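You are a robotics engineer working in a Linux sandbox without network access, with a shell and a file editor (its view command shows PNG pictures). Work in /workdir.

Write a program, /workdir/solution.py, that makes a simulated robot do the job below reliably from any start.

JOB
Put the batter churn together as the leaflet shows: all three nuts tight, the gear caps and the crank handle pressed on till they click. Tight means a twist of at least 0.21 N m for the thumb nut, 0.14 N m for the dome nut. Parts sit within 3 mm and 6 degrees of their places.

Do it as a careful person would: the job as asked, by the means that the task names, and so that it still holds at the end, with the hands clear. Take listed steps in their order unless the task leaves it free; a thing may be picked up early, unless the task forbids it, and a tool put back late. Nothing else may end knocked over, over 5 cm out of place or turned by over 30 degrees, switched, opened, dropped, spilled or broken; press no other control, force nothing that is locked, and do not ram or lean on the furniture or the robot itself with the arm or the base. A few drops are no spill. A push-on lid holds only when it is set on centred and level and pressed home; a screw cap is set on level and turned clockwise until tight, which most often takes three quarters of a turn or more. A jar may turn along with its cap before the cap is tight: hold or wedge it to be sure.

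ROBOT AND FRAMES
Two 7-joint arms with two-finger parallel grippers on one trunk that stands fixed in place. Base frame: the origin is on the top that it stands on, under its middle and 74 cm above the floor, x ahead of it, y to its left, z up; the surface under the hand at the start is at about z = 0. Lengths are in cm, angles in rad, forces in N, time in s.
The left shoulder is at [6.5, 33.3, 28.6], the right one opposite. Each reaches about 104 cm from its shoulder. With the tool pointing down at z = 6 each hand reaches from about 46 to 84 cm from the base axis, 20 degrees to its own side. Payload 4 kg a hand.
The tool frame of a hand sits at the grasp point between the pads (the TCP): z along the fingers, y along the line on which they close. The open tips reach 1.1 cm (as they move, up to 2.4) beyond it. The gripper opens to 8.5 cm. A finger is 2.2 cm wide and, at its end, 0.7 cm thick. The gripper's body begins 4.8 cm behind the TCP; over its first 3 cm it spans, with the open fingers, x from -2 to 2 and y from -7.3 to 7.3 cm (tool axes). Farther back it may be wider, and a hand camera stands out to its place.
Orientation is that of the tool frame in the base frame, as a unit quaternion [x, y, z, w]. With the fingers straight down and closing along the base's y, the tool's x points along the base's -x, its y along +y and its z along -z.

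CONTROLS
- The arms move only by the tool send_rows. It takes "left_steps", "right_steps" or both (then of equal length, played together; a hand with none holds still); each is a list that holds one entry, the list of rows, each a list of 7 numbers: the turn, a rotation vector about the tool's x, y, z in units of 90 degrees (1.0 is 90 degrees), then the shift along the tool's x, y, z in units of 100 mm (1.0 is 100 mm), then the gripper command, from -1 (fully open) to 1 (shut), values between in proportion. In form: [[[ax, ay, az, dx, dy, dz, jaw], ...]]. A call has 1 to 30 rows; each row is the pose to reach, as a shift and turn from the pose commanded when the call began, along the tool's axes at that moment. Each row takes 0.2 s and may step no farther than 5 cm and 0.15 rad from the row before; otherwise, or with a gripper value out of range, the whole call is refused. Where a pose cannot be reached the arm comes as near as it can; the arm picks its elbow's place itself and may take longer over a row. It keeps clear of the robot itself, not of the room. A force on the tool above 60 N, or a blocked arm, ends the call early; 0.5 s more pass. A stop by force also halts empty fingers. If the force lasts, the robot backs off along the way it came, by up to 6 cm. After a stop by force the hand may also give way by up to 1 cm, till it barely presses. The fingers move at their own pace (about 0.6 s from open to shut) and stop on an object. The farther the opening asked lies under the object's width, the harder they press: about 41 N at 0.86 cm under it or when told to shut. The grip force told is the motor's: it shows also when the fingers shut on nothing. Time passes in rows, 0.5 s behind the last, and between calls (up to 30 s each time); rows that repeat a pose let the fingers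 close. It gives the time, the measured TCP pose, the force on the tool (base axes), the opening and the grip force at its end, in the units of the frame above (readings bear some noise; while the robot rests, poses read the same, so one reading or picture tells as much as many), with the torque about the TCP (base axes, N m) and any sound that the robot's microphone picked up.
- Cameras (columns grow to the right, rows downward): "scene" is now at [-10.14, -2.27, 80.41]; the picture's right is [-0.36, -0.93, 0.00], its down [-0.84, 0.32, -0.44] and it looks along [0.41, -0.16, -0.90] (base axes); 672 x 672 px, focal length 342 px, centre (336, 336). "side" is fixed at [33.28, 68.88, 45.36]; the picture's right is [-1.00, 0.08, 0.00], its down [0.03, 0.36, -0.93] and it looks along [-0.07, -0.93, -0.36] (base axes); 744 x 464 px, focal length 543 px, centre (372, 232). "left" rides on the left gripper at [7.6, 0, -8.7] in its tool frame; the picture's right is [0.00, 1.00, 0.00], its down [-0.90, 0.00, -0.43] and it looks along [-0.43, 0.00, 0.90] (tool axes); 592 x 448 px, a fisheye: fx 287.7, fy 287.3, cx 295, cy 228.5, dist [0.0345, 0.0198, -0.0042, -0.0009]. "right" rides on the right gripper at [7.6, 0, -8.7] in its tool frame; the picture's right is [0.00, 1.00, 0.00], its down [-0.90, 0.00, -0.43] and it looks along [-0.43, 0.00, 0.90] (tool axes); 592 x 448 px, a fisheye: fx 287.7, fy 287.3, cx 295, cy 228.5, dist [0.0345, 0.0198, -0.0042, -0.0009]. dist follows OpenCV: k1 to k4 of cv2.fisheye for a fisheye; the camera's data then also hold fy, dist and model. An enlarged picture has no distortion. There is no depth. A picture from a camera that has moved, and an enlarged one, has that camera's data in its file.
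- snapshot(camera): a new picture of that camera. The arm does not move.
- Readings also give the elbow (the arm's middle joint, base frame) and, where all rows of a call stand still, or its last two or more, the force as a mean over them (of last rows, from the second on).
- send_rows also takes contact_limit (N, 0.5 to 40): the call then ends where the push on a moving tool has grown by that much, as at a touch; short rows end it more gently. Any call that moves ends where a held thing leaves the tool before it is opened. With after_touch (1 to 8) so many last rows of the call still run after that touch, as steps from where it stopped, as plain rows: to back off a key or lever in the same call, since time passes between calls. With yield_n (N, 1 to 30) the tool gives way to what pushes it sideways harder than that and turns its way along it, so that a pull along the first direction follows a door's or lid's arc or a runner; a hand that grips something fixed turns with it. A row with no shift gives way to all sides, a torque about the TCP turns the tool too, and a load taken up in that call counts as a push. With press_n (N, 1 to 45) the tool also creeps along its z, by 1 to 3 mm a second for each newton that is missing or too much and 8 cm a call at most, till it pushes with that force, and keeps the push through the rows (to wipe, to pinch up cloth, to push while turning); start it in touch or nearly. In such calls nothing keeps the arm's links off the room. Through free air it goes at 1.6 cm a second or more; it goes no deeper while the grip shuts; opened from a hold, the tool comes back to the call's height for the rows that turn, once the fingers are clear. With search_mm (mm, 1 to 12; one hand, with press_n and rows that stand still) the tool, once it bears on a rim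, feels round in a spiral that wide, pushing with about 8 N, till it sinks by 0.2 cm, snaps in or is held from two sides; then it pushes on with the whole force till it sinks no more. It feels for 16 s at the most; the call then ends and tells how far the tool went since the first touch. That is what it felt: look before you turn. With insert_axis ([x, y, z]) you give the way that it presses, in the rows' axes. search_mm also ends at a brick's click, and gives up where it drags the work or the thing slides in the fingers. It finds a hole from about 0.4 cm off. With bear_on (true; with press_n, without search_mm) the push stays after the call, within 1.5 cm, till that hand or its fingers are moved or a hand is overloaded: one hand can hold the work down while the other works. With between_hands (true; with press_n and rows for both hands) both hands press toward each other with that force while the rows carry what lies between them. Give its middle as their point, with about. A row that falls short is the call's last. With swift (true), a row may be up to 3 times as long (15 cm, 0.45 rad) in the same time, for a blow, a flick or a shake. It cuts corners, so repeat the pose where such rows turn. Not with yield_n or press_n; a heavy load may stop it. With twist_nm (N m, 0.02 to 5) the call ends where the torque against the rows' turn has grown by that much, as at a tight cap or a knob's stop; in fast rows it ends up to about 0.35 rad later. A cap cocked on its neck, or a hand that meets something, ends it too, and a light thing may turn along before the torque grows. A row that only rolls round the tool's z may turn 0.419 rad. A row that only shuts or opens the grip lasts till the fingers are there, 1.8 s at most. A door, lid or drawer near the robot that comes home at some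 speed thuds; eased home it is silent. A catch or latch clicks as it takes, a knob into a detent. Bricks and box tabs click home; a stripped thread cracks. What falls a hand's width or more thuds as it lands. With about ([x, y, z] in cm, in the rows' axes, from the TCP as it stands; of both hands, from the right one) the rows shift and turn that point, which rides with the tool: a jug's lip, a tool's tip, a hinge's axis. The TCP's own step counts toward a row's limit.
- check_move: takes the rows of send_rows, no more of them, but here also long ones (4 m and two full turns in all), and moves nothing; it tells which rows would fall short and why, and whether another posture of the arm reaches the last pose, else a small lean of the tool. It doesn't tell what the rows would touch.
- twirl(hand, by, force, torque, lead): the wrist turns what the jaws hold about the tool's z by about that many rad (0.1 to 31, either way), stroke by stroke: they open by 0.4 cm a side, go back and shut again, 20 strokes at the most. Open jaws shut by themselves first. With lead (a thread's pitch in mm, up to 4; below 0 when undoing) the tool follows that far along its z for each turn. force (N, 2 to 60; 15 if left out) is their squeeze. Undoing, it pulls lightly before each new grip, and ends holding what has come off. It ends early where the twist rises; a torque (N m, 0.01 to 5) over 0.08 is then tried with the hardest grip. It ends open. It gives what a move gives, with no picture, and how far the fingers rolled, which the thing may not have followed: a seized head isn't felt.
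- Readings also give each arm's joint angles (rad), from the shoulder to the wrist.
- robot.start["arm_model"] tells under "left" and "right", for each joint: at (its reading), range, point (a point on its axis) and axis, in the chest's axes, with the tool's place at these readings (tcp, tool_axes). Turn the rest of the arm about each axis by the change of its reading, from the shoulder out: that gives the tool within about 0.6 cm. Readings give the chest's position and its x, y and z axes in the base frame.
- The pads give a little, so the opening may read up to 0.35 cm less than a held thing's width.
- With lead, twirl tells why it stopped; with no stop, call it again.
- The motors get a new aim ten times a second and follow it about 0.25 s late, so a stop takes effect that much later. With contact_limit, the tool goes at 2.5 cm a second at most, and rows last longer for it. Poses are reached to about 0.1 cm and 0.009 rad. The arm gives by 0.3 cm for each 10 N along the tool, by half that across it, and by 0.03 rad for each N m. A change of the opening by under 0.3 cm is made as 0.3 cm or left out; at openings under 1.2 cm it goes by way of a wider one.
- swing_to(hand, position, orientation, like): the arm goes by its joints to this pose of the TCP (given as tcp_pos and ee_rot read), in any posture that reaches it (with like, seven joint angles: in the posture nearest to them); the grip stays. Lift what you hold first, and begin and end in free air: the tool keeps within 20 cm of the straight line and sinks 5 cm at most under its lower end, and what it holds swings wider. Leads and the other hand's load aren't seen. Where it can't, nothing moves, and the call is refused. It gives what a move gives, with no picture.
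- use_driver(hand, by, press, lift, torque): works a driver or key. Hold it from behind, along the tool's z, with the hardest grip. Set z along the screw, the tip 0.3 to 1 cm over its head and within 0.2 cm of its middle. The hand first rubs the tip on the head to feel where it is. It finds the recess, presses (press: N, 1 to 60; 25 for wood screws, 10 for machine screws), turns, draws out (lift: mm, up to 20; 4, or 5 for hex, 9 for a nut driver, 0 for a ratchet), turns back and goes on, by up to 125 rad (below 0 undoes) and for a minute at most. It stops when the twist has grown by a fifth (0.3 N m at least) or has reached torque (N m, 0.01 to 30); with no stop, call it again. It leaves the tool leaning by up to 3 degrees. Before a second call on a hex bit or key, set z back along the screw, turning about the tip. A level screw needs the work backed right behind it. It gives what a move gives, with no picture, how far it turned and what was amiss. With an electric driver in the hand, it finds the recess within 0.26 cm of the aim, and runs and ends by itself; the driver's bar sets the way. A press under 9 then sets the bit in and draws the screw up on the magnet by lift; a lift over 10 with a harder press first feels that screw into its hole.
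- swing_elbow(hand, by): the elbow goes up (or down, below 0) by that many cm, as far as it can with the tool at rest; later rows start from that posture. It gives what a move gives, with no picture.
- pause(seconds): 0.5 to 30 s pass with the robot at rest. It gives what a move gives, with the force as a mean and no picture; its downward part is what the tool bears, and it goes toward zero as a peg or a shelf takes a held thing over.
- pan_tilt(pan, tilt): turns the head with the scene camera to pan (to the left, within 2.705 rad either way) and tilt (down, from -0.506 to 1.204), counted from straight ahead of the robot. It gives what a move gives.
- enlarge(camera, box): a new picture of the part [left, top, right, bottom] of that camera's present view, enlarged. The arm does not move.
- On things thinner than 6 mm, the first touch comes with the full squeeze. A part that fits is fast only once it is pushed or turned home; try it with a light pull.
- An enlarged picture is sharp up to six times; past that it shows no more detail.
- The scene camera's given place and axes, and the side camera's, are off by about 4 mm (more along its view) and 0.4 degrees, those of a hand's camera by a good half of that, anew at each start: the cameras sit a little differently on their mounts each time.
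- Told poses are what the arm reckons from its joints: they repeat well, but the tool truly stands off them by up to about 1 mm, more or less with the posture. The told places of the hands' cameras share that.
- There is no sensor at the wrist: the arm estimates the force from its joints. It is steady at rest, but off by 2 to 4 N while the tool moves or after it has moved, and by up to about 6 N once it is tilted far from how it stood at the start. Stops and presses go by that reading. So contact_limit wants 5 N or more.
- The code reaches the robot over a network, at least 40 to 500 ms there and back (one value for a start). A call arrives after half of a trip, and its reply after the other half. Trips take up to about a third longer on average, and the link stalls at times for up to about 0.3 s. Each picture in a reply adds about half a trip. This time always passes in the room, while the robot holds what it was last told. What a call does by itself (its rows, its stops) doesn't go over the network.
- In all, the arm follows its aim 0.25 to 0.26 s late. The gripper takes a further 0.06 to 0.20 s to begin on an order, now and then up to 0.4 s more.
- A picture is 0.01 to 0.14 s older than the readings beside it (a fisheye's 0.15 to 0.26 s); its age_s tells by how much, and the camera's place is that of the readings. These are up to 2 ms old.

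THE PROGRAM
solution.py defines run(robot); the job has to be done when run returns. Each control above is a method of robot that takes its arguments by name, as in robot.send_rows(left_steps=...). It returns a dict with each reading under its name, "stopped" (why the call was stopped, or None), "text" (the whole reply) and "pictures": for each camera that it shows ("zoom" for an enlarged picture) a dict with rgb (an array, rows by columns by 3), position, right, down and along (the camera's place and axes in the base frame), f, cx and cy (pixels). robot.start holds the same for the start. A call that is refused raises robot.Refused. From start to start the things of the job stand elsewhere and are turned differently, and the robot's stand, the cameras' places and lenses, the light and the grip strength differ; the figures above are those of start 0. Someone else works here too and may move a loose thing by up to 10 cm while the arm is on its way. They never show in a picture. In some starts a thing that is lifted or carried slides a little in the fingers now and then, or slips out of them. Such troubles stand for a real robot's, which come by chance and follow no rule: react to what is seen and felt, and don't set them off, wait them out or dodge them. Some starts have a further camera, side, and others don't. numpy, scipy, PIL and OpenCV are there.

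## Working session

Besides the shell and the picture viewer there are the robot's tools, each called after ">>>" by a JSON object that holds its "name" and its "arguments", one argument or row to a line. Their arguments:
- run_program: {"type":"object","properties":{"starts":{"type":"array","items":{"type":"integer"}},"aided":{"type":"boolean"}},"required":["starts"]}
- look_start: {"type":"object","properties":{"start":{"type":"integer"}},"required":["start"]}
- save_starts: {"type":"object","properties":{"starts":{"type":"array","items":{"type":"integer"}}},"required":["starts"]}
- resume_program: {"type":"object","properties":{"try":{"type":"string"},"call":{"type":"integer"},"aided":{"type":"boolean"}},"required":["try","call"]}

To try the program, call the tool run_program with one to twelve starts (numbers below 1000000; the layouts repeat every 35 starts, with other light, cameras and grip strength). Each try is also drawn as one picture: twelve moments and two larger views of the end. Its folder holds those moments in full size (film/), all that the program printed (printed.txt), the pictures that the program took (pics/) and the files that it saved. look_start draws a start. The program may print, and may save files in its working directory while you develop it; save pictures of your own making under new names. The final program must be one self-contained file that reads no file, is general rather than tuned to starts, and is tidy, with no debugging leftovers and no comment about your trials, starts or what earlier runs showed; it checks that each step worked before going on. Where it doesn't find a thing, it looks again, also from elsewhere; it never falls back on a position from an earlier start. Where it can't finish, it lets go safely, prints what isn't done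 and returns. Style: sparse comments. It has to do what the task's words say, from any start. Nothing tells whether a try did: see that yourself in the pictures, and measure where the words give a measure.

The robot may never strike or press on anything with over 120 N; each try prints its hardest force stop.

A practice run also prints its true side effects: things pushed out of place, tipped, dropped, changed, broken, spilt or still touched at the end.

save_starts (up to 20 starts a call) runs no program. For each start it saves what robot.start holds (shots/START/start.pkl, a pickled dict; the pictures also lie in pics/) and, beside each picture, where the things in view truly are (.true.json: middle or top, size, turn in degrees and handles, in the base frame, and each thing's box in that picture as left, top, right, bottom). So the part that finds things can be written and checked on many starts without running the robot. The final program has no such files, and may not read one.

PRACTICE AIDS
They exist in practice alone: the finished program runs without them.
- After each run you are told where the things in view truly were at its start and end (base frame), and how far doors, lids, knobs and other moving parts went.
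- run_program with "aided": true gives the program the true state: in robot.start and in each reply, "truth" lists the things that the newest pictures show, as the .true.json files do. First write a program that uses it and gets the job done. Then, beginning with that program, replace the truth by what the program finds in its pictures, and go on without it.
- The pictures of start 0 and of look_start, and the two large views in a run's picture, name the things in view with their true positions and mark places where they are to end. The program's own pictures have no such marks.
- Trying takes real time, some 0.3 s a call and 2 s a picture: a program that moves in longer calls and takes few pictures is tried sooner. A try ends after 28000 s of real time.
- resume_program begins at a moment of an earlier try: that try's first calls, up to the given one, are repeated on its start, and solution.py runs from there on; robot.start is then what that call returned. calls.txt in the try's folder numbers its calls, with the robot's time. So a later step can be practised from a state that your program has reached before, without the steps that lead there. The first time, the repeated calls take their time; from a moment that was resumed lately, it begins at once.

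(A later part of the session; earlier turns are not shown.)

```bash
cd /workdir; cat src/e_world.py
```

```text
# ---------------------------------------------------------------- things

FLAT = (0.5, 0.5, 0.1, 0.004, 0.004, 0.2)
LOOSE = (0.5, 0.5, 0.5, 0.2, 0.2, 0.2)
UPRIGHT_LEANS = (0, 0.15, 0.3, 0.45, 0.6, -0.2, -0.4)
STEEP_LEANS = (0.75, 0.9, 1.1, 1.5, -0.6, -0.8, -1.1, -1.5)

Grasp = collections.namedtuple("Grasp", "pose width lean")


def pinch(width, lowest, lean=0.0):
    """The tool's pose on an upright part, closing along y, with the pads ending at a height."""
    side = 1 if lean >= 0 else -1
    corner = shift(-side * (1.1 - 1.15 * abs(lean)), 0, lowest) @ DOWN @ turn(Y, lean)
    return corner @ shift(side * 1.1, 0, -tip_reach(width))


def turns(count, period=2 * PI):
    return [turn(UP, k * period / count) for k in range(count)]


class Kind:
    """What a thing looks like and how it is held.

    patch: its colour, the middle of that colour and the patch's half sizes. folds: its symmetry about z, 0 if round.
    spots: (x, y, z, radius) of what is worth a close look. hold: the width between the pads and their lowest z.
    other_holds: holds that serve only to move it about on the table.
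    """

    def __init__(self, name, shape, patch, folds=0, count=1, spots=None, hold=None, leans=UPRIGHT_LEANS,
                 sides=(np.eye(4),), twins=(), rests=(np.eye(4),), outline=None, spread=FLAT, keyed=True, other_holds=()):
        self.name, self.shape, self.folds, self.count, self.twins = name, shape, folds, count, twins
        self.colour, self.mark, self.size = patch[0], np.array(patch[1], float), patch[2:]
        self.rests, self.rest, self.outline, self.spread = rests, rests[0], outline or shape, spread
        low, high = shape.cloud.min(0), shape.cloud.max(0)
        self.top, self.middle = high[2], (low + high) / 2
        self.radius = np.linalg.norm(shape.cloud - self.middle, axis=1).max()
        self.spots = np.array(spots or [(*self.middle, self.radius + 0.8)], float)
        self.hold, self.sides = hold, sides
        if hold:
            self.usual, self.steep = self.grasps(leans), self.grasps(STEEP_LEANS)
            self.spare = [grasp for other in other_holds for grasp in self.grasps((-1.57, 1.57, -1.2, 1.2, -1.9, 1.9), other)]
        self.keys = folds if keyed else 0
        self.symmetries = turns(self.keys or 24)

    def grasps(self, leans, hold=None):
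        width, lowest = hold or self.hold
        return [Grasp(side @ pinch(width, lowest, lean), width, lean) for lean in leans for side in self.sides]


def tipped(tilt, height):
    return shift(z=height) @ turn(Y, tilt)


FOOT = Kind("foot", foot_shape(), ("red", (0, 0, 1.2), 13, 7.5), 2, spots=[(x, 0, 11.3, 2.2) for x in (POST_X, -POST_X)])
TRAY = Kind("tray", tray_shape(), ("grey", (0, 0, 0.4), 14.5, 8.3), 2)
RACK = Kind("rack", rack_shape(), ("wood", (0, 0, 4), 12, 2.7), 1)
LEAFLET = Kind("leaflet", leaflet_shape(), ("grey", (0, 0, 0), 15, 21), 1)
BOWL = Kind("bowl", bowl_shape(), ("grey", (0, 0, 5), 8, 7.9), hold=(0.3, 5.2),
            sides=[shift(0, 7.82, 6.3) @ turn(X, -0.12) @ shift(z=-6.3)])
BRIDGE = Kind("bridge", bridge_shape(), ("red", (0, 0, 0), 12.5, 2.7), 2, hold=(0.8, 2.4), sides=turns(12, PI),
              spots=[(9.2, 0, 0, 4.2), (-9.2, 0, 0, 4.2), (0, 0, 2.5, 5.5)], spread=LOOSE,
              rests=[shift(z=z) @ turn(X, roll) for z, roll in ((1.2, 0), (3, 0), (3, 0.3), (3, -0.3), (3, 0.55), (3, -0.55))])
THUMB_NUT = Kind("thumb nut", thumb_nut_shape(), ("brass", (0, 0, 0.9), 1.3, 1.3), count=2, hold=(2.76, 0.2),
                 twins=turns(4, PI / 12))
WIPER = Kind("wiper", wiper_shape(), ("green", (0, 0, 1.2), 1.1, 1.1), 2, 2, hold=(1.6, 0.25), rests=[shift(z=8.0)],
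             spread=(0.5, 0.5, 0.2, 0.03, 0.03, 0.2))
BEATER = Kind("beater", beater_shape() + peg_shape() + cage_shape(), ("white", (0, 0, -0.1), 1.4, 1.4), 4, 2, hold=(0.7, 1.25),
              leans=(0, -0.25, 0.25, -0.5, -0.65, -0.8, -0.95), twins=turns(9, PI / 2), outline=beater_shape(),
              spread=LOOSE, keyed=False, other_holds=((3.8, -0.75), (2.45, -7.3)),
              rests=[tipped(1.52, 1.9), tipped(1.2, 4.4), tipped(0.89, 6.6), tipped(0.1, 9.4)])
SMALL_GEAR = Kind("small gear", small_gear_shape(), ("white", (0, 0, 1.6), 1.2, 1.2), 4, 2, hold=(2.35, 0.3),
                  sides=turns(8, PI / 2), twins=turns(4, PI / 2))
CAP = Kind("gear cap", cap_shape(), ("black", (0, 0, 0.7), 0.9, 0.9), count=2, hold=(1.6, 0.2))
LARGE_GEAR = Kind("large gear", large_gear_shape(), ("white", (0, 0, 2), 2.1, 2.1), 4, hold=(1.48, 3.5),
                  twins=turns(LARGE_TEETH))
CRANK = Kind("crank arm", crank_shape(), ("red", (3, 0, 0.8), 3.8, 1.3), 1, hold=(3.0, 0.15), sides=turns(2))
DOME_NUT = Kind("dome nut", dome_nut_shape(), ("white", (0, 0, 1.4), 1.2, 1.2), hold=(2.5, 0.2))
HANDLE = Kind("crank handle", handle_shape(), ("black", (0, 0, 2), 1.3, 1.3), hold=(2.45, 1.2))
LARGE = (FOOT, TRAY, BRIDGE, BOWL)
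SMALL = (WIPER, CRANK, THUMB_NUT, LARGE_GEAR, SMALL_GEAR, HANDLE, CAP, DOME_NUT, BEATER)


class Thing:
    def __init__(self, kind, pose, score=1.0):
        self.kind, self.pose, self.score, self.fitted = kind, pose, score, False

    @property
    def body(self):
        return self.kind.shape.moved(self.pose)

    @property
    def middle(self):
        return apply(self.pose, self.kind.middle)


class Seat:
    """A part's place on another thing, or on the table.

    entry: how far above that place the part first meets it. spots: where to look, from that place.
    ways: the turns in which it may go there. play: how far above that place it counts as home.
    sag: how it settles once it is let go.
    """

    def __init__(self, host, offset, entry=0.0, spots=(), marks=None, ways=(np.eye(4),), play=0.3, clicks=False,
                 sag=np.eye(4)):
        self.host, self.offset, self.entry, self.ways, self.play, self.clicks = host, offset, entry, ways, play, clicks
        self.spots, self.sag, self.part = np.array(spots, float), sag, None
        self.marks = marks or host and host.kind.shape.moved(inverse(offset))

    @property
    def pose(self):
        return self.host.pose @ self.offset if self.host else self.offset

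    @property
    def axis(self):
        return self.pose[:3, 2] if self.host else UP


def recognise(kind, views, poses, reach, step, cover):
    """The best fit of a kind of thing near any of the poses."""
    fit = locate(kind.outline, views, poses, lattice(reach, step), step, kind.spread, cover)
    if kind.twins and fit.score > 0.15:
        twins = scan(kind.shape, views, [fit.pose @ twin for twin in kind.twins], np.zeros((1, 3)), 0.05, cover)
        fit = max((Fit(kind.shape, views, pose, kind.spread, 0.2, cover) for pose in twins), key=lambda fit: fit.score)
    return fit


def spun(kind, views, pose, spread, cover):
    """The best fit of a thing that is about in place but may have turned."""
    fit = Fit(kind.shape, views, pose, spread, 0.3, cover)
    if kind.folds and kind in SMALL:
        poses = [fit.pose @ turn(UP, yaw) for yaw in np.arange(-PI / kind.folds, PI / kind.folds, 0.065)]
        fit = max(fit, locate(kind.shape, views, poses, lattice(0.08, 0.04), 0.04, spread, cover, 5), key=lambda fit: fit.score)
    return fit


class Scene:
    """Where the things and the walls are."""
    SURE, LIKELY = 0.55, 0.4

    def __init__(self):
        self.things = []
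        self.clutter = MAST.cloud[:1]
        self.right_wall = None

    def all(self, kind):
        return [thing for thing in self.things if thing.kind is kind]

    def one(self, kind):
        return next(iter(self.all(kind)), None)

    def loose(self, kind):
        return [thing for thing in self.all(kind) if not thing.fitted]

    def missing(self, kinds=LARGE + SMALL):
        return [kind for kind in kinds if len(self.all(kind)) < kind.count]

    @property
    def walls(self):
        """The x of the far wall, against which the leaflet stands, and the y of the right one."""
        leaflet = self.one(LEAFLET)
        return (leaflet.pose[0, 3] + LEAFLET_DEPTH if leaflet else 66.0), self.right_wall or -42.0

    def floor(self, point):
        tray = self.one(TRAY)
        return TRAY_TOP if tray and (abs(apply(inverse(tray.pose), point)[:2]) < TRAY.size).all() else 0.0

    def points(self, without):
        return np.concatenate([MAST.cloud[:1]] + [apply(thing.pose, thing.kind.shape.cloud)
                                                for thing in self.things if thing not in without])

    def cover(self, without=(), near=None):
        things = [thing for thing in self.things if thing not in without]
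        if near is not None:
            things = [thing for thing in things if apart(thing.middle, near) < thing.kind.radius + 14]
        cover = Shape()
        cover.solids = [planes for thing in things for planes in thing.body.solids]
        return cover

    def note(self, kind, fit):
        """Takes in a find, unless better ones already account for its place or its kind."""
        found = Thing(kind, fit.pose, fit.score)
        rivals = [thing for thing in self.things if not thing.fitted and np.linalg.norm(thing.middle - found.middle) < 2.0]
        if not rivals and len(self.all(kind)) >= kind.count:
            rivals = [min(self.all(kind), key=lambda thing: thing.score + thing.fitted)]
        if fit.score > self.LIKELY and all(thing.score < fit.score and not thing.fitted for thing in rivals):
            self.things = [thing for thing in self.things if thing not in rivals]
            if len(self.all(kind)) < kind.count:
                self.things.append(found)

    def unexplained(self, chart):
        """The cells of a map that lie on the table and show no thing already known for sure."""
        far, right = self.walls
        points = chart.POINTS[::2, ::2]
        known = self.cover([thing for thing in self.things if thing.score < self.SURE and thing.kind in SMALL or thing.kind is RACK])
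        free = ~known.hides(points.reshape(-1, 3) * (1, 1, 0.6), chart.view.eye, -0.3).reshape(points.shape[:2])
        free &= (points[..., 0] < far + 3) & (points[..., 1] > (self.right_wall or -88) + 0.5)
        free &= points[..., 1] < (right + 119 if self.right_wall else 88)
        return cv2.resize(free.astype(np.uint8), chart.valid.shape[::-1], interpolation=cv2.INTER_NEAREST) > 0

    def guesses(self, kind, patch, eye):
        """Poses in which a kind of thing would show as this patch."""
        if kind.size[0] > 1.5 * kind.size[1]:
            yaws = [yaw_of(patch) + k * PI + swing for k in range(2 // kind.folds) for swing in (-0.06, 0, 0.06)]
        elif kind is BEATER:
            yaws = np.arange(24) * PI / 12
        else:
            yaws = np.arange(0, 2 * PI / kind.folds, 0.2) if kind.folds else [0.0]
        poses, sight = [], patch[:3, 3] - eye
        for rest, yaw in itertools.product(kind.rests, yaws):
            pose = upright((0, 0, self.floor(patch[:3, 3]) * (kind in SMALL and kind is not WIPER)), yaw) @ rest
            mark = apply(pose, kind.mark)
            poses.append(frame(eye + sight * (mark[2] - eye[2]) / sight[2] - mark) @ pose)
        return poses

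    def find_large(self, chart, views):
        self.right_wall = self.right_wall or chart.right_edge()
        leaflet = self.one(LEAFLET)
        if not leaflet or leaflet.score < self.SURE:
            poses = [upright((51, y, 0), yaw) for y in range(-40, 41, 10) for yaw in (-0.08, -0.04, 0, 0.04, 0.08)]
            fit = locate(LEAFLET.shape, views, poses, lattice(7, 0.7), 0.7, FLAT, keep=5)
            if fit.count > 55:
                self.note(LEAFLET, fit)
        for kind in LARGE:
            for thing in self.all(kind):
                if not thing.fitted and len(views) > 1:
                    fit = recognise(kind, views, [thing.pose], 0.8, 0.4, self.cover([thing]))
                    thing.pose = fit.pose if fit.score > self.LIKELY else thing.pose
            if not self.all(kind):
                for patch in chart.patches(kind.colour, *kind.size, self.unexplained(chart))[:3]:
                    fit = recognise(kind, views, self.guesses(kind, patch, chart.view.eye), 2.5, 0.5, self.cover())
                    dbg('  large', kind.name, patch[:2, 3], round(fit.score, 2), fit.count)
                    if fit.count > 45:
                        self.note(kind, fit)
        if self.loose(BRIDGE) and len(self.clutter) == 1:
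            around = lattice(16, 2)
            self.clutter = around[np.linalg.norm(around, axis=1) < 16.5] + self.one(BRIDGE).middle * (1, 1, 0)

    def find_small(self, chart, hand):
        view, close_ups = chart.view, []
        chart.tray = (abs(apply(inverse(self.one(TRAY).pose), chart.POINTS)[..., :2]) < np.add(TRAY.size, 0.2)).all(-1)
        for kind in SMALL:
            if sum(thing.score > self.SURE for thing in self.all(kind)) == kind.count:
                continue
            for patch in chart.patches(kind.colour, *kind.size, self.unexplained(chart))[:kind.count + 7]:
                if np.linalg.norm(patch[:3, 3] - view.eye) > 68:
                    continue
                ball = patch[:3, 3] + kind.radius * np.r_[np.eye(3), -np.eye(3)] * (1, 1, 0)
                close_up = next((other for other in close_ups if other.shows(ball).all()), None)
                if close_up is None:
                    close_up = hand.look(patch[:3, 3], kind.radius + 3)
                    close_ups.append(close_up)
                cover = self.cover([thing for thing in self.things if thing.kind in SMALL], patch[:3, 3])
                fit = recognise(kind, [close_up], self.guesses(kind, patch, view.eye), 1.0, 0.25, cover)
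                dbg('  small', kind.name, patch[:2, 3], round(fit.score, 2), fit.count)
                self.note(kind, fit)
                if sum(thing.score > self.SURE for thing in self.all(kind)) == kind.count:
                    break
            if kind is WIPER and not self.one(RACK):
                poses = [upright(wiper.pose[:3, 3] * (1, 1, 0), yaw_of(wiper.pose) + flip + swing) @ shift(-slot)
                         for wiper in self.all(WIPER) for flip in (0, PI) for swing in (-0.1, 0, 0.1) for slot in (4.85, 10.35)]
                if poses:
                    self.note(RACK, recognise(RACK, [view], poses, 1.0, 0.5, self.cover()))
```

```bash
cd /workdir; cat src/h_job.py
```

```text
# ---------------------------------------------------------------- picking and placing

APPROACH_SLACK, HOME = 1.7, 0.28
OFFSETS = np.array([(x, y, z) for x, y, _ in lattice(7, 3.5) if np.hypot(x, y) < 8 for z in (0, 1.5, 3, 5.5, 8.5, 12)])
STILL = np.zeros((8, 6))

Plan = collections.namedtuple("Plan", "cost hand thing grasp width")


def raised(pose, height, axis=UP):
    return frame(height * axis) @ pose


def released(width):
    return max(width + 0.65, 1.25)


def backed(kind, pose, tool):
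    """The tool drawn back till its fingers are off a part."""
    points = apply(inverse(tool) @ pose, kind.shape.cloud)
    return tool @ shift(z=points[(abs(points[:, :2]) < (1.3, 3)).all(1), 2].min(initial=1.5) - 3.0)


def matched(pose, like, keys):
    """The pose turned about its z, as far as the part's symmetry allows, to lie nearest to another."""
    angle = yaw_of(inverse(pose) @ like)
    return pose @ turn(UP, angle - wrap(angle, 2 * PI / keys) if keys else angle)


def differs(a, b, distance, angle):
    change = six_of(inverse(a) @ b)
    return np.linalg.norm(change[:3]) > distance or np.linalg.norm(change[3:]) > angle


class Planner:
    """Finds out how a thing can be taken and left, with the other arm parked."""

    def __init__(self, worker, thing):
        self.thing, self.kind, self.known, self.chance = thing, thing.kind, {}, worker.chance
        self.spaces = {hand: Space(worker.scene, hand, [thing], hand.other.linkage.solve(worker.parking(hand.other)))
                       for hand in worker.hands}

    def easiest(self, hand, poses, grasp, opening, rise):
        """The cost of the best tool pose for a grasp on the thing in one of some poses, and that tool pose."""
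        key = hand.side, poses[0].tobytes(), grasp.tobytes(), opening
        if key in self.known:
        space, options, best = self.spaces[hand], [], (np.inf, None)
        for pose, twin in itertools.product(poses, self.kind.symmetries):
            tool = pose @ twin @ grasp
            joints = hand.linkage.solve(tool, 0.35) if tool[2, 2] < -0.25 else None
            if joints is not None:
                lean = PI - tilt_of(tool)
                cost = 1.2 * lean + 0.6 * lean ** 2 + 3 * tool[2, 1] ** 2 + 0.12 * joints[6] ** 2 + 0.1 * joints[4] ** 2
                options.append((cost + self.chance(), tool, joints, pose))
        for cost, tool, joints, pose in sorted(options, key=lambda option: option[0]):
            if cost >= best[0]:
                break
            gap = space.gap(joints, opening, tool)
            if gap > 0.1:
                gap = min(gap, space.reach(backed(self.kind, pose, tool), opening)[1], space.reach(raised(tool, rise), opening)[1])
            cost += 3 * max(0, 1.0 - gap) ** 2 + 12 * max(0, 0.4 - gap)
            if gap > 0.1 and cost < best[0]:
                best = cost, tool
        self.known[key] = best
        return best

    def leaving(self, hand, seat, grasp, width):
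        return self.easiest(hand, [seat.pose @ way for way in seat.ways], grasp, released(width), seat.entry + 3)

    def plan(self, pose, seat, grasps):
        """The best way to take the thing from a pose to a seat (or just to grip it), if there is one."""
        kind, best = self.kind, None
        level = pose if kind.keys or tilt_of(pose) < 0.3 or tilt_of(pose) > 2.9 else along(pose[:3, 3], pose[:3, 2], UP)
        rise = next(iter(self.spaces.values())).way_out(apply(pose, kind.shape.cloud))
        for grasp, hand in itertools.product(grasps, self.spaces):
            if best and seat and seat.host and best.cost < 1.2 * abs(grasp.lean) * (1 + pose[2, 2]):
                continue
            cost, tool = self.easiest(hand, [level], grasp.pose, grasp.width + APPROACH_SLACK, rise)
            if tool is not None:
                cost += 0.5 * (grasp.lean < 0) + (self.leaving(hand, seat, grasp.pose, grasp.width)[0] if seat else 0)
                if cost < (best.cost if best else np.inf):
                    best = Plan(cost, hand, self.thing, inverse(pose) @ tool, grasp.width)
        return best


class Handler(Worker):
    def stations(self, hand, hover, points, opening, without, height):
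        """A far tool pose, about that much over the hover, and a near one, from which the points show in two directions."""
        space, cover, middle = Space(self.scene, hand), self.scene.cover(without, points.mean(0)), points.mean(0)
        screen = finger_shape(opening) + (hand.load.kind.shape.moved(hand.grip) if hand.load else Shape())
        eye, options = hand.mount[:3, 3], []
        for offset in OFFSETS:
            pose = frame(offset) @ hover
            local = apply(inverse(pose), points)
            seen = hand.lens.shows(local, 25) & ~screen.hides(local, eye, -0.1) & ~cover.hides(points, apply(pose, eye))
            options.append((seen.mean() + 0.3 * self.chance(), offset, unit(apply(pose, eye) - middle), pose))

        def best(merit, toward):
            for option in sorted(options, key=lambda option: merit(*option[:3]), reverse=True):
                if space.reach(option[3], opening, hand.load_points)[1] > 0.5 or not option[1].any():
                    if space.straight(option[3], toward, opening, hand.load_points) > least:
                        return option
            raise Trouble("there is no room to look")

        least = min(0.3, space.reach(hover, opening, hand.load_points)[1] - 0.1)
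        near = best(lambda seen, offset, sight: seen - 0.035 * np.linalg.norm(offset), hover)
        far = best(lambda seen, offset, sight: seen + min(np.arccos(min(1, sight @ near[2])), 0.6) + 0.3 * sight[2]
                   + 0.12 * min(offset[2], height) - 0.015 * np.linalg.norm(offset), near[3])
        return far[3], near[3]

    def sight(self, plan):
        """Looks at a thing from two places on the way to it, and notes its pose."""
        hand, thing, kind = plan.hand, plan.thing, plan.thing.kind
        expected, opening = thing.pose, plan.width + APPROACH_SLACK
        self.park(hand.other)
        far, near = self.stations(hand, backed(kind, expected, expected @ plan.grasp), apply(expected, kind.outline.edges[::4, 0]),
                                  opening, [thing], 5.5)
        hand.open(opening)
        self.travel(hand, far)
        if thing.fitted and self.track(hand):
            raise Trouble("the churn has moved")
        cover, level = self.scene.cover([thing], thing.middle), kind.spread is FLAT and tilt_of(expected) < 0.05
        views = hand.inspect(expected, kind.spots + (0, 0, 0, 0.8))
        fit = recognise(kind, views, [expected], 1.2, 0.2, cover)
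        dbg('far', kind.name, views and views[0].n, round(fit.score, 2), fit.count, six_of(inverse(expected) @ fit.pose))
        if fit.score < Scene.LIKELY:
            raise Lost(thing, "is not where it was")
        if differs(expected, matched(fit.pose, expected, kind.keys), 1.0, 0.25):
            thing.pose = fit.pose
            raise Trouble(f"the {kind.name} has moved")
        hand.move(frame(fit.pose[:3, 3] - expected[:3, 3]) @ near)
        last = hand.inspect(fit.pose, kind.spots)
        height = self.scene.floor(fit.pose[:3, 3]) if expected[2, 3] < 1 else expected[2, 3]
        prior = upright((*fit.pose[:2, 3], height), yaw_of(fit.pose)) if level else fit.pose
        fit = Fit(kind.shape, views + last, fit.pose, FLAT if level else LOOSE, 0.3, cover, prior)
        check = Fit(kind.shape, last, fit.pose, 0.1 * np.array(LOOSE), 0.1, cover) if last else fit
        dbg('near', last and last[-1].n, round(fit.score, 2), fit.count, round(check.score, 2), fit.pose[:3, 3], 'tilt', round(tilt_of(fit.pose), 3))
        if fit.score < Scene.LIKELY or check.score < 0.65 * fit.score:
            raise Lost(thing, "is not where it was")
        thing.pose = fit.pose
        return matched(fit.pose, expected, kind.keys) @ plan.grasp

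    @staticmethod
    def enclose(plan, tool):
        """Brings the open fingers round a thing."""
        hand, thing = plan.hand, plan.thing
        hand.move(backed(thing.kind, thing.pose, tool))
        hand.way_back = hand.aim, plan.width + APPROACH_SLACK
        if hand.move(tool, 0.4, contact_limit=9):
            raise Trouble(f"the fingers met something at the {thing.kind.name}")

    @staticmethod
    def back_off(hand):
        (pose, opening), hand.way_back = hand.way_back, None
        if hand.opening < opening - 0.3:
            hand.open(opening)
        hand.move(pose @ shift(z=-1), 0.8)

    def take(self, plan):
        hand, thing, tool = plan.hand, plan.thing, self.sight(plan)
        self.enclose(plan, tool)
        hand.open(0)
        dbg('grip', hand.opening)
        if not max(0.5 * plan.width, plan.width - 0.45) < hand.opening < plan.width + 0.45:
            raise Trouble(f"the {thing.kind.name} is not rightly in the fingers")
        hand.load, hand.span, hand.way_back = thing, plan.width, None
        hand.grip = shift(y=-(inverse(hand.pose) @ tool)[1, 3]) @ inverse(hand.pose) @ thing.pose
        self.lift(hand)
        self.gauge(hand)

    def lift(self, hand):
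        if hand.move(raised(hand.aim, Space(self.scene, hand).way_out(apply(hand.pose, hand.load_points))), 0.5, contact_limit=20):
            raise Trouble(f"the {hand.load.kind.name} is caught")

    @staticmethod
    def gauge(hand):
        """Measures how the load sits in the fingers; a change is believed only where it fits clearly better."""
        kind, pads = hand.load.kind, hand.pose @ shift(z=1.5)
        views = hand.inspect(hand.pose @ hand.grip, kind.spots + (0, 0, 0, 0.3))
        shape = kind.shape.moved(shift(z=-1.5) @ hand.grip)
        fits = [Fit(shape, views, pads, (0.01, 0.03, 0.005, 0.003, 0.002, 0.01), 0.1),
                Fit(shape, views, pads, (0.1, 0.06, 0.02, 0.02, 0.03, 0.04), 0.25),
                locate(shape, views, [pads @ turn(Y, pitch) for pitch in np.linspace(-0.4, 0.4, 21)],
                       lattice(1.0, 0.1, (pads[:3, 0], pads[:3, 2])), 0.1, (0.15, 0.06, 0.1, 0.02, 0.05, 0.04), keep=5)]
        fit = fits[np.argmax([fit.score - doubt for fit, doubt in zip(fits, (0, 0.04, 0.14))])]
        dbg('held', views[0].n, [round(f.score, 2) for f in fits], fits.index(fit), six_of(inverse(pads) @ fit.pose) * 10)
        if fit.score < 0.3:
            raise Trouble(f"the {kind.name} has shifted in the fingers")
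        hand.grip = inverse(hand.pose) @ fit.pose @ shift(z=-1.5) @ hand.grip

    def track(self, hand):
        """Checks where the churn stands now; returns whether it has moved."""
        foot, view = self.scene.one(FOOT), hand.glance()
        parts = [thing for thing in self.scene.things if thing.fitted]
        large = [thing for thing in parts if thing.kind in LARGE]
        shape = sum((thing.body for thing in parts if thing in large or thing.kind is THUMB_NUT), Shape()).moved(inverse(foot.pose))
        for thing in parts:
            shape.solids += [] if thing in large else thing.body.moved(inverse(foot.pose)).solids
        if hand.load:
            view.screen = view.screen + hand.load.kind.shape.moved(hand.pose @ hand.grip)
        spread = (0.5, 0.5, 0.05, 0.002, 0.002, 0.05)
        fit = Fit(shape, [view], foot.pose, spread, 0.5)
        dbg('track', view.n, round(fit.score, 2), fit.count, six_of(inverse(foot.pose) @ fit.pose) * 10)
        if fit.score < 0.45:
            poses = [frame(spot) @ foot.pose @ turn(UP, yaw) for spot in lattice(8, 8) for yaw in np.arange(-PI / 2, PI / 2, 0.08)]
            other = locate(shape, [view], poses, lattice(4, 0.5), 0.5, spread, keep=8)
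            dbg('retrack', round(other.score, 2), other.count, six_of(inverse(foot.pose) @ other.pose) * 10)
            if other.score > fit.score + 0.15 and other.count > 110:
                fit = other
        if fit.score < 0.35 or fit.count < 30:
            raise Lost(foot, "does not show where it was")
        before = foot.pose
        motion = upright((*fit.pose[:2, 3], before[2, 3]), yaw_of(fit.pose)) @ inverse(before)
        for thing in parts:
            thing.pose = motion @ thing.pose
        return differs(before, foot.pose, 0.5, 0.04)

    def find_churn(self):
        for hand, pose in self.lookouts(self.scene.one(FOOT).middle):
            self.park(hand.other)
            self.travel(hand, pose)
            with contextlib.suppress(Lost):
                return self.track(hand)
        raise Trouble("the churn is not to be seen")

    def respin(self, hand, thing):
        """Measures how a fitted part that spins freely stands now; returns whether it has turned."""
        kind, before = thing.kind, thing.pose
        views = hand.inspect(before, kind.spots)
        cover = self.scene.cover([thing, hand.load]) + hand.load.kind.shape.moved(hand.pose @ hand.grip)
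        fit = spun(kind, views, before, (0.1, 0.1, 0.03, 0.02, 0.05, 0.05), cover)
        dbg('respin', views and views[0].n, round(fit.score, 2), fit.count, six_of(inverse(before) @ fit.pose) * 10)
        if fit.score > 0.3 and fit.count > 35:
            thing.pose = frame(before[:3, 3], (turn(UP, yaw_of(fit.pose) - yaw_of(before)) @ before)[:3, :3])
        return differs(before, thing.pose, 1, 0.15)

    def line_up(self, hand, seat):
        """Brings the load over its seat; returns the load's pose once seated."""
        thing, kind = hand.load, hand.load.kind
        marks = seat.marks.edges[:, 0]
        marks = marks[(np.linalg.norm(marks[:, None] - seat.spots[:, :3], axis=-1) < 0.7 * seat.spots[:, 3]).any(1)]
        top = max(part.pose[2, 3] + part.kind.top for part in self.scene.things if part.fitted)
        for _ in range(4):
            before, goal = seat.pose, Planner(self, thing).leaving(hand, seat, inverse(hand.grip), hand.span)[1]
            if goal is None:
                break
            sitting, hover = inverse(before) @ goal @ hand.grip, raised(goal, seat.entry + 0.6, seat.axis)
            far, near = self.stations(hand, hover, apply(before, marks[::len(marks) // 40 + 1]), hand.opening,
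                                      [thing, seat.host], max(3, top + 1.5 - apply(hover, hand.load_points)[:, 2].min()))
            self.travel(hand, far)
            if self.track(hand) or seat.host.kind in SMALL and kind is not CAP and self.respin(hand, seat.host):
                continue
            place = seat.pose
            views = hand.inspect(place, seat.spots)
            hand.move(frame(place[:3, 3] - before[:3, 3]) @ near, 1.5)
            views += hand.inspect(place, seat.spots)
            for view in views:
                view.screen = view.screen + kind.shape.moved(view.tool @ hand.grip)
            fit = locate(seat.marks, views, [place], lattice(0.42, 0.06), 0.06, (0.3, 0.3, 0.08, 0.002, 0.002, 0.05),
                         self.scene.cover([thing, seat.host], place[:3, 3]))
            dbg('seat', views[0].n, round(fit.score, 2), fit.count, six_of(inverse(place) @ fit.pose) * 10)
            if fit.score < 0.33:
                continue
            seated, grip = fit.pose @ sitting, hand.grip
            hand.move(raised(seated @ inverse(grip), seat.entry + 0.6, seat.axis), 1.0)
            self.gauge(hand)
            if not differs(inverse(grip), inverse(hand.grip), 0.3, 0.06):
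                hand.settle(raised(seated @ inverse(hand.grip), seat.entry + 0.35, seat.axis))
                return seated
        raise Trouble(f"the {kind.name} cannot be brought over its place")

    @staticmethod
    def lower(hand, goal, height, pace, axis=UP, limit=7):
        """Goes straight down to a height over the goal; returns whether it touched something before."""
        return hand.pose[2, 3] > goal[2, 3] + height + 0.05 and hand.move(raised(goal, height, axis), pace, contact_limit=limit)

    def insert(self, hand, goal, seat):
        """Lowers the load into its seat, feeling for the way in if it is held up; returns whether it is home."""
        hand.heard, down = "", (-seat.axis @ goal[:3, :3]).tolist()
        legs = [(seat.entry - 1.2, 0.09), (1.5, 0.35)] * (seat.entry > 3) + [(-0.3, 0.09)]
        any(self.lower(hand, goal, height, pace, seat.axis) for height, pace in legs)
        dbg('lowered', round(hand.pose[2, 3] - goal[2, 3], 2), (hand.pose - goal)[:2, 3] * 10)
        for _ in range(2):
            height = hand.pose[2, 3] - goal[2, 3]
            if height > seat.play:
                hand.rows(STILL, press_n=10, search_mm=3, insert_axis=down)
                dbg('searched', round(hand.pose[2, 3] - goal[2, 3], 2), (hand.pose - goal)[:2, 3] * 10)
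                if hand.pose[2, 3] - goal[2, 3] > height - 0.15:
                    break
        if hand.pose[2, 3] - goal[2, 3] > seat.play:
            return False
        for force in (16, 25, 36) * seat.clicks:
            if not hand.clicked:
                hand.rows(STILL, press_n=force, insert_axis=down)
        return hand.clicked or not seat.clicks

    def let_go(self, hand):
        thing, hand.load = hand.load, None
        thing.pose = hand.pose @ hand.grip
        hand.way_back = backed(thing.kind, thing.pose, hand.aim), released(hand.span)
        self.back_off(hand)

    def confirm(self, hand, thing, seated):
        """Looks whether a part sits as meant; if not, notes how it does sit."""
        kind, cover = thing.kind, self.scene.cover([thing], thing.middle)
        views = hand.inspect(seated, kind.spots)
        fit = spun(kind, views, seated, (0.06, 0.06, 0.2, 0.02, 0.02, 0.06), cover)
        dbg('confirm', views[0].n, round(fit.score, 2), fit.count, six_of(inverse(seated) @ fit.pose) * 10, fit.pose[:3, 3])
        if fit.score > 0.33 and np.linalg.norm((fit.pose - seated)[:3, 3]) < 0.33 and tilt_of(inverse(seated) @ fit.pose) < 0.1:
            return fit.pose
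        tries = [raised(seated, z) @ turn(heading(k * PI / 4), tilt) for z in np.arange(0, 2.5, 0.4)
                 for k, tilt in [(0, 0), *itertools.product(range(8), (0.1, 0.25))]]
        thing.pose = locate(kind.shape, views, tries, lattice(0.6, 0.2), 0.2, LOOSE, cover, 6).pose
        raise Trouble(f"the {kind.name} does not sit in its place")

    def bare_places(self, thing):
        """Seats on the bare table, the handiest first."""
        kind, (far, right) = thing.kind, self.scene.walls
        others = cKDTree(np.r_[self.scene.points([thing]), self.scene.clutter][:, :2])
        spots = lattice(60, 3) + (36, 0, 0)
        spots = spots[(spots[:, 0] > 17) & (spots[:, 0] < far - 8) & (abs(spots[:, 1] - right - 60) < 50)]
        room = others.query(spots[:, :2])[0] - kind.radius
        tray = self.scene.one(TRAY)
        if tray:
            room[(abs(apply(inverse(tray.pose), spots)[:, :2]) < TRAY.size).all(1)] = 0
        order = np.argsort(np.linalg.norm(spots - (thing.middle + (38, 0, 0)) / 2, axis=1) - 3 * np.minimum(room, 8))
        for spot in spots[order][room[order] > 2][:60:2]:
            for way in turns(2 if kind.rest[2, 2] > 0.9 else 8):
                points = apply(way @ kind.rest, kind.shape.cloud)
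                yield Seat(None, frame(spot - (*points.mean(0)[:2], points[:, 2].min())) @ way @ kind.rest)

    def set_down(self, hand, places=()):
        """Lays the load on the table: at one of these places, or else wherever there is room."""
        planner = Planner(self, hand.load)
        for place in itertools.chain(places, self.bare_places(hand.load)):
            goal = planner.leaving(hand, place, inverse(hand.grip), hand.span)[1]
            if goal is None or cKDTree(self.scene.clutter).query(place.pose[:3, 3])[0] < 3:
                continue
            self.travel(hand, raised(goal, 3.5))
            self.lower(hand, goal, 1.5, 0.4) or self.lower(hand, goal, -0.15, 0.1, limit=6)
            if hand.pose[2, 3] - goal[2, 3] < 0.7:
                return self.let_go(hand)
            self.scene.clutter = np.r_[self.scene.clutter, apply(goal, hand.load_points)]
            self.lift(hand)
        raise Trouble(f"there is no room to put the {hand.load.kind.name} down")

    def choose(self, kind, seat):
        """A plan for a loose thing of the kind; it is first moved if no hand can do it in one go."""
        planners = [Planner(self, thing) for thing in self.scene.loose(kind)]
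        for grasps in (kind.usual, kind.steep):
            plans = [planner.plan(planner.thing.pose, seat, grasps) for planner in planners]
            plans = [plan for plan in plans if plan and plan.cost < 9]
            if plans:
                return min(plans, key=lambda plan: plan.cost)
        options, grasps = [], kind.usual + kind.steep + kind.spare
        for planner in planners:
            for place in self.bare_places(planner.thing) if planner.plan(planner.thing.pose, None, grasps) else ():
                second = planner.plan(place.pose, seat, kind.usual)
                first = second and planner.plan(planner.thing.pose, place, grasps)
                if first:
                    options.append((first.cost + second.cost, first, place))
                    if len(options) % 6 == 0:
                        break
        if not options:
            raise Lost(planners[self.failures % len(planners)].thing, "seems to lie where no hand can take it")
        cost, first, place = min(options, key=lambda option: option[0])
        dbg('===== stage', kind.name, first.hand.side, round(first.cost, 2), round(cost, 2), first.width, first.thing.middle, place.pose[:3, 3])
        self.take(first)
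        self.set_down(first.hand, [place])
        plan = Planner(self, first.thing).plan(first.thing.pose, seat, kind.usual)
        if not plan:
            raise Trouble(f"the {kind.name} lies awkwardly")
        return plan

    def fit(self, kind, seat):
        """Takes a part, unless a hand holds one already, and puts it into its seat."""
        hand = next((hand for hand in self.hands if hand.load), None)
        if not hand:
            if not self.scene.loose(kind):
                self.explore(kind)
            plan = self.choose(kind, seat)
            dbg('=====', kind.name, plan.hand.side, round(plan.cost, 2), 'lean', round(PI - tilt_of(plan.grasp), 2), plan.thing.middle)
            hand = plan.hand
            self.take(plan)
        thing = hand.load
        for _ in range(3):
            seated = self.line_up(hand, seat)
            if self.insert(hand, seated @ inverse(hand.grip), seat):
                break
            self.lift(hand)
        else:
            raise Trouble(f"the {kind.name} does not go home")
        self.let_go(hand)
        found = seated if seat.clicks else self.confirm(hand, thing, seated @ seat.sag)
        thing.pose = upright((*(found if kind is BRIDGE else seat.pose)[:2, 3], seat.pose[2, 3]), yaw_of(found)) @ seat.sag
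        thing.fitted, thing.score, seat.part = True, 1.0, thing
        return thing
```

```bash
cd /workdir; cat src/i_run.py src/g_robot.py
```

```text
# ---------------------------------------------------------------- the job

TRIES = 7
THREAD_PITCH_MM = 1.5


class Assembler(Handler):
    def clear_hands(self, keep=False):
        """After a mishap: gets the fingers out of the things, and puts down what is held unless it is to be kept."""
        for hand in self.hands:
            if hand.way_back:
                self.back_off(hand)
            if hand.load:
                self.lift(hand)
                if not keep:
                    self.set_down(hand)

    def persist(self, step, *arguments):
        """Does a step, setting things right and trying again when it goes wrong."""
        lost = None
        for self.failures in range(TRIES):
            try:
                if self.failures:
                    self.clear_hands(keep=self.failures % 3 > 0 and not lost)
                if lost and not lost.fitted:
                    self.search(lost)
                elif lost:
                    self.find_churn()
                lost = None
                return step(*arguments)
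            except Trouble as trouble:
                print(f"Trouble: {trouble}")
                dbg('TROUBLE', trouble)
                lost = trouble.thing if isinstance(trouble, Lost) else lost
        raise Trouble(f"it went wrong {TRIES} times")

    def grip_plan(self, part, grasps):
        plan = Planner(self, part).plan(part.pose, None, grasps)
        if not plan:
            raise Trouble(f"no hand reaches the {part.kind.name}")
        dbg('===== at', part.kind.name, plan.hand.side, round(plan.cost, 2))
        return plan

    def square_up(self, wiper, seat):
        """Sees that a wiper stands square in its slot; shutting the fingers on it sets it right."""
        for _ in range(3):
            plan = self.grip_plan(wiper, WIPER.usual)
            self.sight(plan)
            squared = matched(seat.pose, wiper.pose, 2)
            askew, wiper.pose = abs(yaw_of(inverse(squared) @ wiper.pose)), squared
            dbg('askew', round(askew, 3))
            if askew < 0.06:
                return
            self.enclose(plan, squared @ plan.grasp)
            plan.hand.open(plan.width - 0.4)
            self.back_off(plan.hand)
        raise Trouble("a wiper stays askew")

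    def tighten(self, nut, height, torque):
        """Runs a nut down its thread to that height and tightens it."""
        kind, place = nut.kind, nut.pose
        plan = self.grip_plan(nut, kind.grasps((0,)))
        hand, tool = plan.hand, self.sight(plan)
        self.enclose(plan, tool)
        lowest = tool[2, 3] - nut.pose[2, 3] + height
        tight, rolled = False, 0.0
        while not tight and rolled < 55:
            reply = hand.call("twirl", hand=hand.side, by=31, force=15, torque=torque, lead=THREAD_PITCH_MM)
            tight, rolled = "torque asked" in (reply["stopped"] or ""), rolled + max(reply.get("fingers rolled", 0), 5)
            if reply["stopped"] and not tight:
                break
            if not tight and hand.pose[2, 3] < lowest:
                hand.move(raised(hand.pose, lowest - hand.pose[2, 3] + 0.1))
        hand.way_back = raised(hand.aim, 2.5), 0
        self.back_off(hand)
        seated = upright((*nut.pose[:2, 3], height), yaw_of(nut.pose))
        tries = [raised(seated, z) @ twin for z in np.arange(0, 1, 0.1) for twin in kind.twins or [np.eye(4)]]
        fit = locate(kind.shape, hand.inspect(seated, kind.spots), tries, np.zeros((1, 3)), 0.08,
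                     (0.03, 0.03, 0.2, 0.01, 0.01, 0.1), self.scene.cover([nut]))
        dbg('tightened', tight, round(rolled, 1), round(fit.score, 2), (fit.pose - seated)[:3, 3] * 10)
        nut.pose = upright((*place[:2, 3], max(height, fit.pose[2, 3])), yaw_of(fit.pose))
        if not tight or fit.score > 0.33 and fit.pose[2, 3] > height + HOME:
            raise Trouble(f"the {kind.name} is not tight on its seat")

    def fasten(self, kind, seat, height, torque):
        nut = seat.part or self.fit(kind, seat)
        try:
            self.tighten(nut, height, torque)
        except Lost as lost:
            if lost.thing is nut:
                nut.fitted, seat.part = False, None
            raise

    def put(self, kind, host, offset, entry, spots, **options):
        part = self.persist(self.fit, kind, Seat(host, offset, entry, spots, **options))
        checkpoint(self, kind.name.replace(' ', '') + str(sum(t.fitted for t in self.scene.all(kind))))
        return part

    def screw_on(self, kind, bridge, x, z, thread, marks, torque):
        seat = Seat(bridge, shift(x, 0, z + thread), 0.35, [(0, 0, -0.2, 1.8)], marks.moved(shift(z=-thread)), play=0.17)
        self.persist(self.fasten, kind, seat, bridge.pose[2, 3] + z, torque)
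        checkpoint(self, 'tight' + str(sum(t.fitted for t in self.scene.all(kind))) + kind.name[0])

    def assemble(self):
        """Follows the leaflet, telling each step when it is done."""
        self.draw_back()
        self.persist(self.explore, FOOT)
        for hand in (self.right, self.left):
            self.persist(self.calibrate, hand)
        foot = self.scene.one(FOOT)
        foot.fitted = True
        checkpoint(self, 'calib')
        yield "foot"
        self.put(BOWL, foot, shift(z=BOWL_Z), 1.0, FOOT.spots - (0, 0, BOWL_Z, 0))
        yield "bowl"
        bridge = self.put(BRIDGE, foot, shift(z=BRIDGE_TOP), 2.3, FOOT.spots - (0, 0, BRIDGE_TOP, 0))
        yield "bridge"
        for x in (POST_X, -POST_X):
            self.screw_on(THUMB_NUT, bridge, x, 0, 0.8, stud_shape(), 0.3)
        yield "thumb nuts"
        slots = [shift(x, 0, 0.1) for x in (SLOT_X + 0.04, -SLOT_X - 0.04)]
        wipers = [self.put(WIPER, bridge, slot, 7.3, [(0, 0, 0, 3)]) for slot in slots]
        yield "wipers"
        beaters = [self.put(BEATER, bridge, shift(x), 8.85, [(0, 0, 0, 3.2)]) for x in (BEATER_X, -BEATER_X)]
        yield "beaters"
        for beater in beaters:
            self.put(SMALL_GEAR, beater, shift(z=GEAR_Z), 2.45, [(0, 0, 1.2, 2.8)])
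        yield "small gears"
        for beater in beaters:
            self.put(CAP, beater, shift(z=CAP_Z), 0.65, [(0, 0, 0.3, 1.8)], clicks=True)
        for wiper, slot in zip(wipers, slots):
            self.persist(self.square_up, wiper, Seat(bridge, slot))
        yield "gear caps"
        gear = self.put(LARGE_GEAR, bridge, shift(z=GEAR_Z), 5.5, [(0, 0, 4.5, 2.5), (0, 0, 0, 2.5)])
        yield "large gear"
        lengthwise = [way for way in turns(4) if abs((inverse(bridge.pose) @ gear.pose @ way)[0, 0]) > 0.7]
        crank = self.put(CRANK, gear, shift(z=CRANK_Z - GEAR_Z), 2.1, [(0, 0, 0.5, 3.2)], ways=lengthwise,
                         sag=shift(z=0.08) @ turn(Y, 0.07))
        yield "crank arm"
        self.screw_on(DOME_NUT, bridge, 0, DOME_Z, 0.6, spindle_tip_shape(), 0.2)
        yield "dome nut"
        self.put(HANDLE, crank, shift(CRANK_REACH, 0, CRANK_THICK), 1.4, [(0, 0, 1.2, 1.6)], marks=crank_pin_shape(), clicks=True)
        yield "crank handle"

    def withdraw(self):
        self.persist(self.clear_hands)
        for hand in self.hands:
            self.persist(self.park, hand)


STEPS = ["foot", "bowl", "bridge", "thumb nuts", "wipers", "beaters", "small gears", "gear caps", "large gear",
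         "crank arm", "dome nut", "crank handle"]


def run(robot):
    assembler, done = Assembler(robot), []
    try:
        for step in assembler.assemble():
            done.append(step)
        print("The churn is assembled.")
    except Trouble as trouble:
        print(f"Stopped, as {trouble}. Not done: {', '.join(step for step in STEPS if step not in done)}.")
    try:
        assembler.withdraw()
    except Trouble:
        print("The hands could not be parked.")


# ---------------------------------------------------------------- getting about and looking round

class Worker:
    def __init__(self, robot):
        readings = dict(robot.start)
        self.left, self.right = self.hands = [Hand(robot, side, readings) for side in ("left", "right")]
        self.left.other, self.right.other = self.right, self.left
        self.scene = Scene()
        self.failures, self.dice = 0, np.random.default_rng(0)

    def chance(self):
        """A random cost, so that a step that has failed is next tried in another way."""
        return 0.4 * min(self.failures, 3) * self.dice.random()

    def travel(self, hand, target):
        goal = hand.linkage.solve(target)
        if goal is None:
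            raise Trouble("a pose is out of reach")
        for stop in Space(self.scene, hand).route(hand.joints, goal, hand.opening, hand.load_points, self.dice):
            start, done = hand.joints, 0.0
            stride = 1 / (int(abs(stop - start)[:6].max() / 1.1) + 1)
            while done < 0.999:
                joints = start + (stop - start) * (done + stride)
                if hand.swing(target if stop is goal and done + stride > 0.999 else hand.linkage.forward(joints)[0], joints):
                    done += stride
                elif stride < 0.05:
                    raise Trouble("the arm finds no way")
                else:
                    stride /= 2

    def parking(self, hand):
        """The pose, as far out as the wall lets it, in which an arm waits."""
        outward = 1 if hand is self.left else -1
        space = Space(self.scene, hand)
        for angle in np.arange(1.2, -0.4, -0.15) * outward:
            pose = upright(hand.linkage.shoulder * (1, 1, 0) + 25 * heading(angle) + 35 * UP, angle) @ DOWN
            corners = apply(pose, [(x, y, -8) for x in (-6, 10) for y in (-7.3, 7.3)])
            if space.to_room(corners).min() > 3:
                break
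        return pose

    def park(self, hand):
        pose = self.parking(hand)
        if np.linalg.norm(hand.pose[:3, 3] - pose[:3, 3]) > 2:
            self.travel(hand, pose)

    def draw_back(self):
        """Brings both hands out from under the shelf, without rising."""
        for hand in self.hands:
            if hand.pose[0, 3] > 33:
                hand.move(shift(32 - hand.pose[0, 3]) @ hand.pose)

    def lookouts(self, place):
        """Poses from which to look over the table; those round a place come first."""
        places = [(self.left, 30, 32, 0.2), (self.left, 31, 10, -0.1), (self.right, 30, -30, 0.0), (self.right, 32, -48, -0.3),
                  (self.right, 30, -29, 1.4), (self.right, 44, -30, -0.2), (self.right, 46, -58, 0.3), (self.right, 18, -60, -1.4),
                  (self.right, 30, -14, 2.4), (self.left, 30, 46, -1.0), (self.left, 30, 12, -2.4), (self.left, 42, 34, 0.5)]
        if place is not None:
            hand = min(self.hands, key=lambda hand: abs(apart(hand.linkage.shoulder, place) - 38) + 0.3 * apart(hand.pose[:3, 3], place))
            bearing = np.arctan2(*(place - hand.linkage.shoulder)[1::-1])
            places = ([(hand, *(place - 7 * heading(bearing + yaw))[:2], bearing + yaw) for yaw in (0, 1.6, -1.6)]
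                      + sorted(places, key=lambda lookout: apart(lookout[1:3], place)))
        for hand, x, y, yaw in places:
            for z in (34, 29, 25):
                pose = upright((x, y, z), yaw) @ DOWN @ turn(Y, 0.25)
                if Space(self.scene, hand, other_joints=hand.other.linkage.solve(self.parking(hand.other))).reach(pose, 8.5)[1] > 1:
                    yield hand, pose
                    break

    def explore(self, kind, place=None):
        """Looks over the table from one place after another till all things are known, or at least one of this kind."""
        views, scene = [], self.scene
        for hand, pose in self.lookouts(place):
            if place is not None or Space(scene, hand).reach(pose, 8.5)[1] < 6:
                self.park(hand.other)
            self.travel(hand, pose)
            if hand.opening < 8:
                hand.open(8.5)
            views.append(hand.glance())
            chart = Map(views[-1])
            scene.find_large(chart, views)
            if scene.one(TRAY):
                scene.find_small(chart, hand)
            doubtful = [thing for thing in scene.things if thing.kind in SMALL and thing.score < Scene.SURE]
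            dbg('vantage', len(views), 'missing', [k.name for k in scene.missing()], 'doubtful', [t.kind.name for t in doubtful])
            if scene.right_wall and not scene.missing() and (not doubtful or len(views) > 4):
                return
        if not scene.loose(kind):
            raise Trouble(f"no {kind.name} is to be seen")

    def search(self, lost):
        """Forgets the loose things round a lost one and finds them anew."""
        stale = [thing for thing in self.scene.things if not thing.fitted and thing.kind is not LEAFLET
                 and apart(thing.middle, lost.middle) < 14 + thing.kind.radius]
        self.scene.things = [thing for thing in self.scene.things if thing not in stale]
        self.explore(lost.kind, lost.middle)

    def calibrate(self, hand):
        """Finds how the camera sits on the hand, by turning the hand over the foot."""
        self.park(hand.other)
        foot, base = self.scene.one(FOOT), hand.linkage.shoulder * (1, 1, 0)
        out = foot.pose[:3, 3] - base
        place = base + unit(out) * np.clip(np.linalg.norm(out), 26, 58) + 25 * UP
        bearing, aside = np.arctan2(out[1], out[0]), np.cross(UP, unit(out))
        stations = []
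        for roll, step in ((-2.2, 0), (-0.75, 0), (0.75, 0), (2.2, 0), (1.6, 7)):
            poses = [upright(place + side * step * aside, bearing + roll) @ DOWN for side in (1, -1)]
            self.travel(hand, max(poses, key=lambda pose: Space(self.scene, hand).reach(pose, hand.opening)[1]))
            views = [hand.glance()]
            coarse = recognise(FOOT, views, [foot.pose], 1.2, 0.3, self.scene.cover([foot]))
            if coarse.score < 0.3:
                raise Lost(foot, "is not where it was")
            views += hand.inspect(coarse.pose, FOOT.spots)
            fit = locate(FOOT.shape, views, [coarse.pose], lattice(0.4, 0.1, np.eye(3)), 0.1, (0.5, 0.5, 0.5, 0.01, 0.01, 0.02))
            stations += [(view, fit.pose) for view in views]
        values, start = np.zeros(12), upright(foot.pose[:3, 3] * (1, 1, 0), yaw_of(foot.pose))
        spread = np.array([0.3] * 3 + [0.006] * 3 + [1, 1, 0.005, 0.002, 0.002, 0.05])
        for softness in (3, 1.5, 1):
            found = [matches(FOOT.shape, view, pose, 3 + softness) for view, pose in stations]

            def misses(values):
                camera, placed = MOUNT @ twist(values[:6]), start @ twist(values[6:])
                return np.concatenate([((view.pixels(apply(inverse(view.tool @ camera) @ placed, points)) - uv) * normal).sum(1)
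                                       for (view, _), (points, uv, normal, _) in zip(stations, found)])

            weight = np.concatenate([match[3] for match in found])
            values = solve(misses, values, spread, weight, softness, 6)[0]
            for view, _ in stations:
                view.pose = view.tool @ MOUNT @ twist(values[:6])
            stations = [(view, start @ twist(values[6:])) for view, _ in stations]
        quality = Fit(FOOT.shape, [view for view, _ in stations], stations[0][1], FLAT, 0.1).score
        dbg('calib', hand.side, values[:3], values[3:6] * 1000, 'foot', stations[0][1][:3, 3], 'med', np.median(abs(misses(values))).round(2), 'q', round(quality, 2))
        if quality < 0.5:
            raise Trouble("the views of the foot do not agree")
        hand.mount = MOUNT @ twist(values[:6])
        foot.pose = upright(stations[0][1][:3, 3], yaw_of(stations[0][1]))
```

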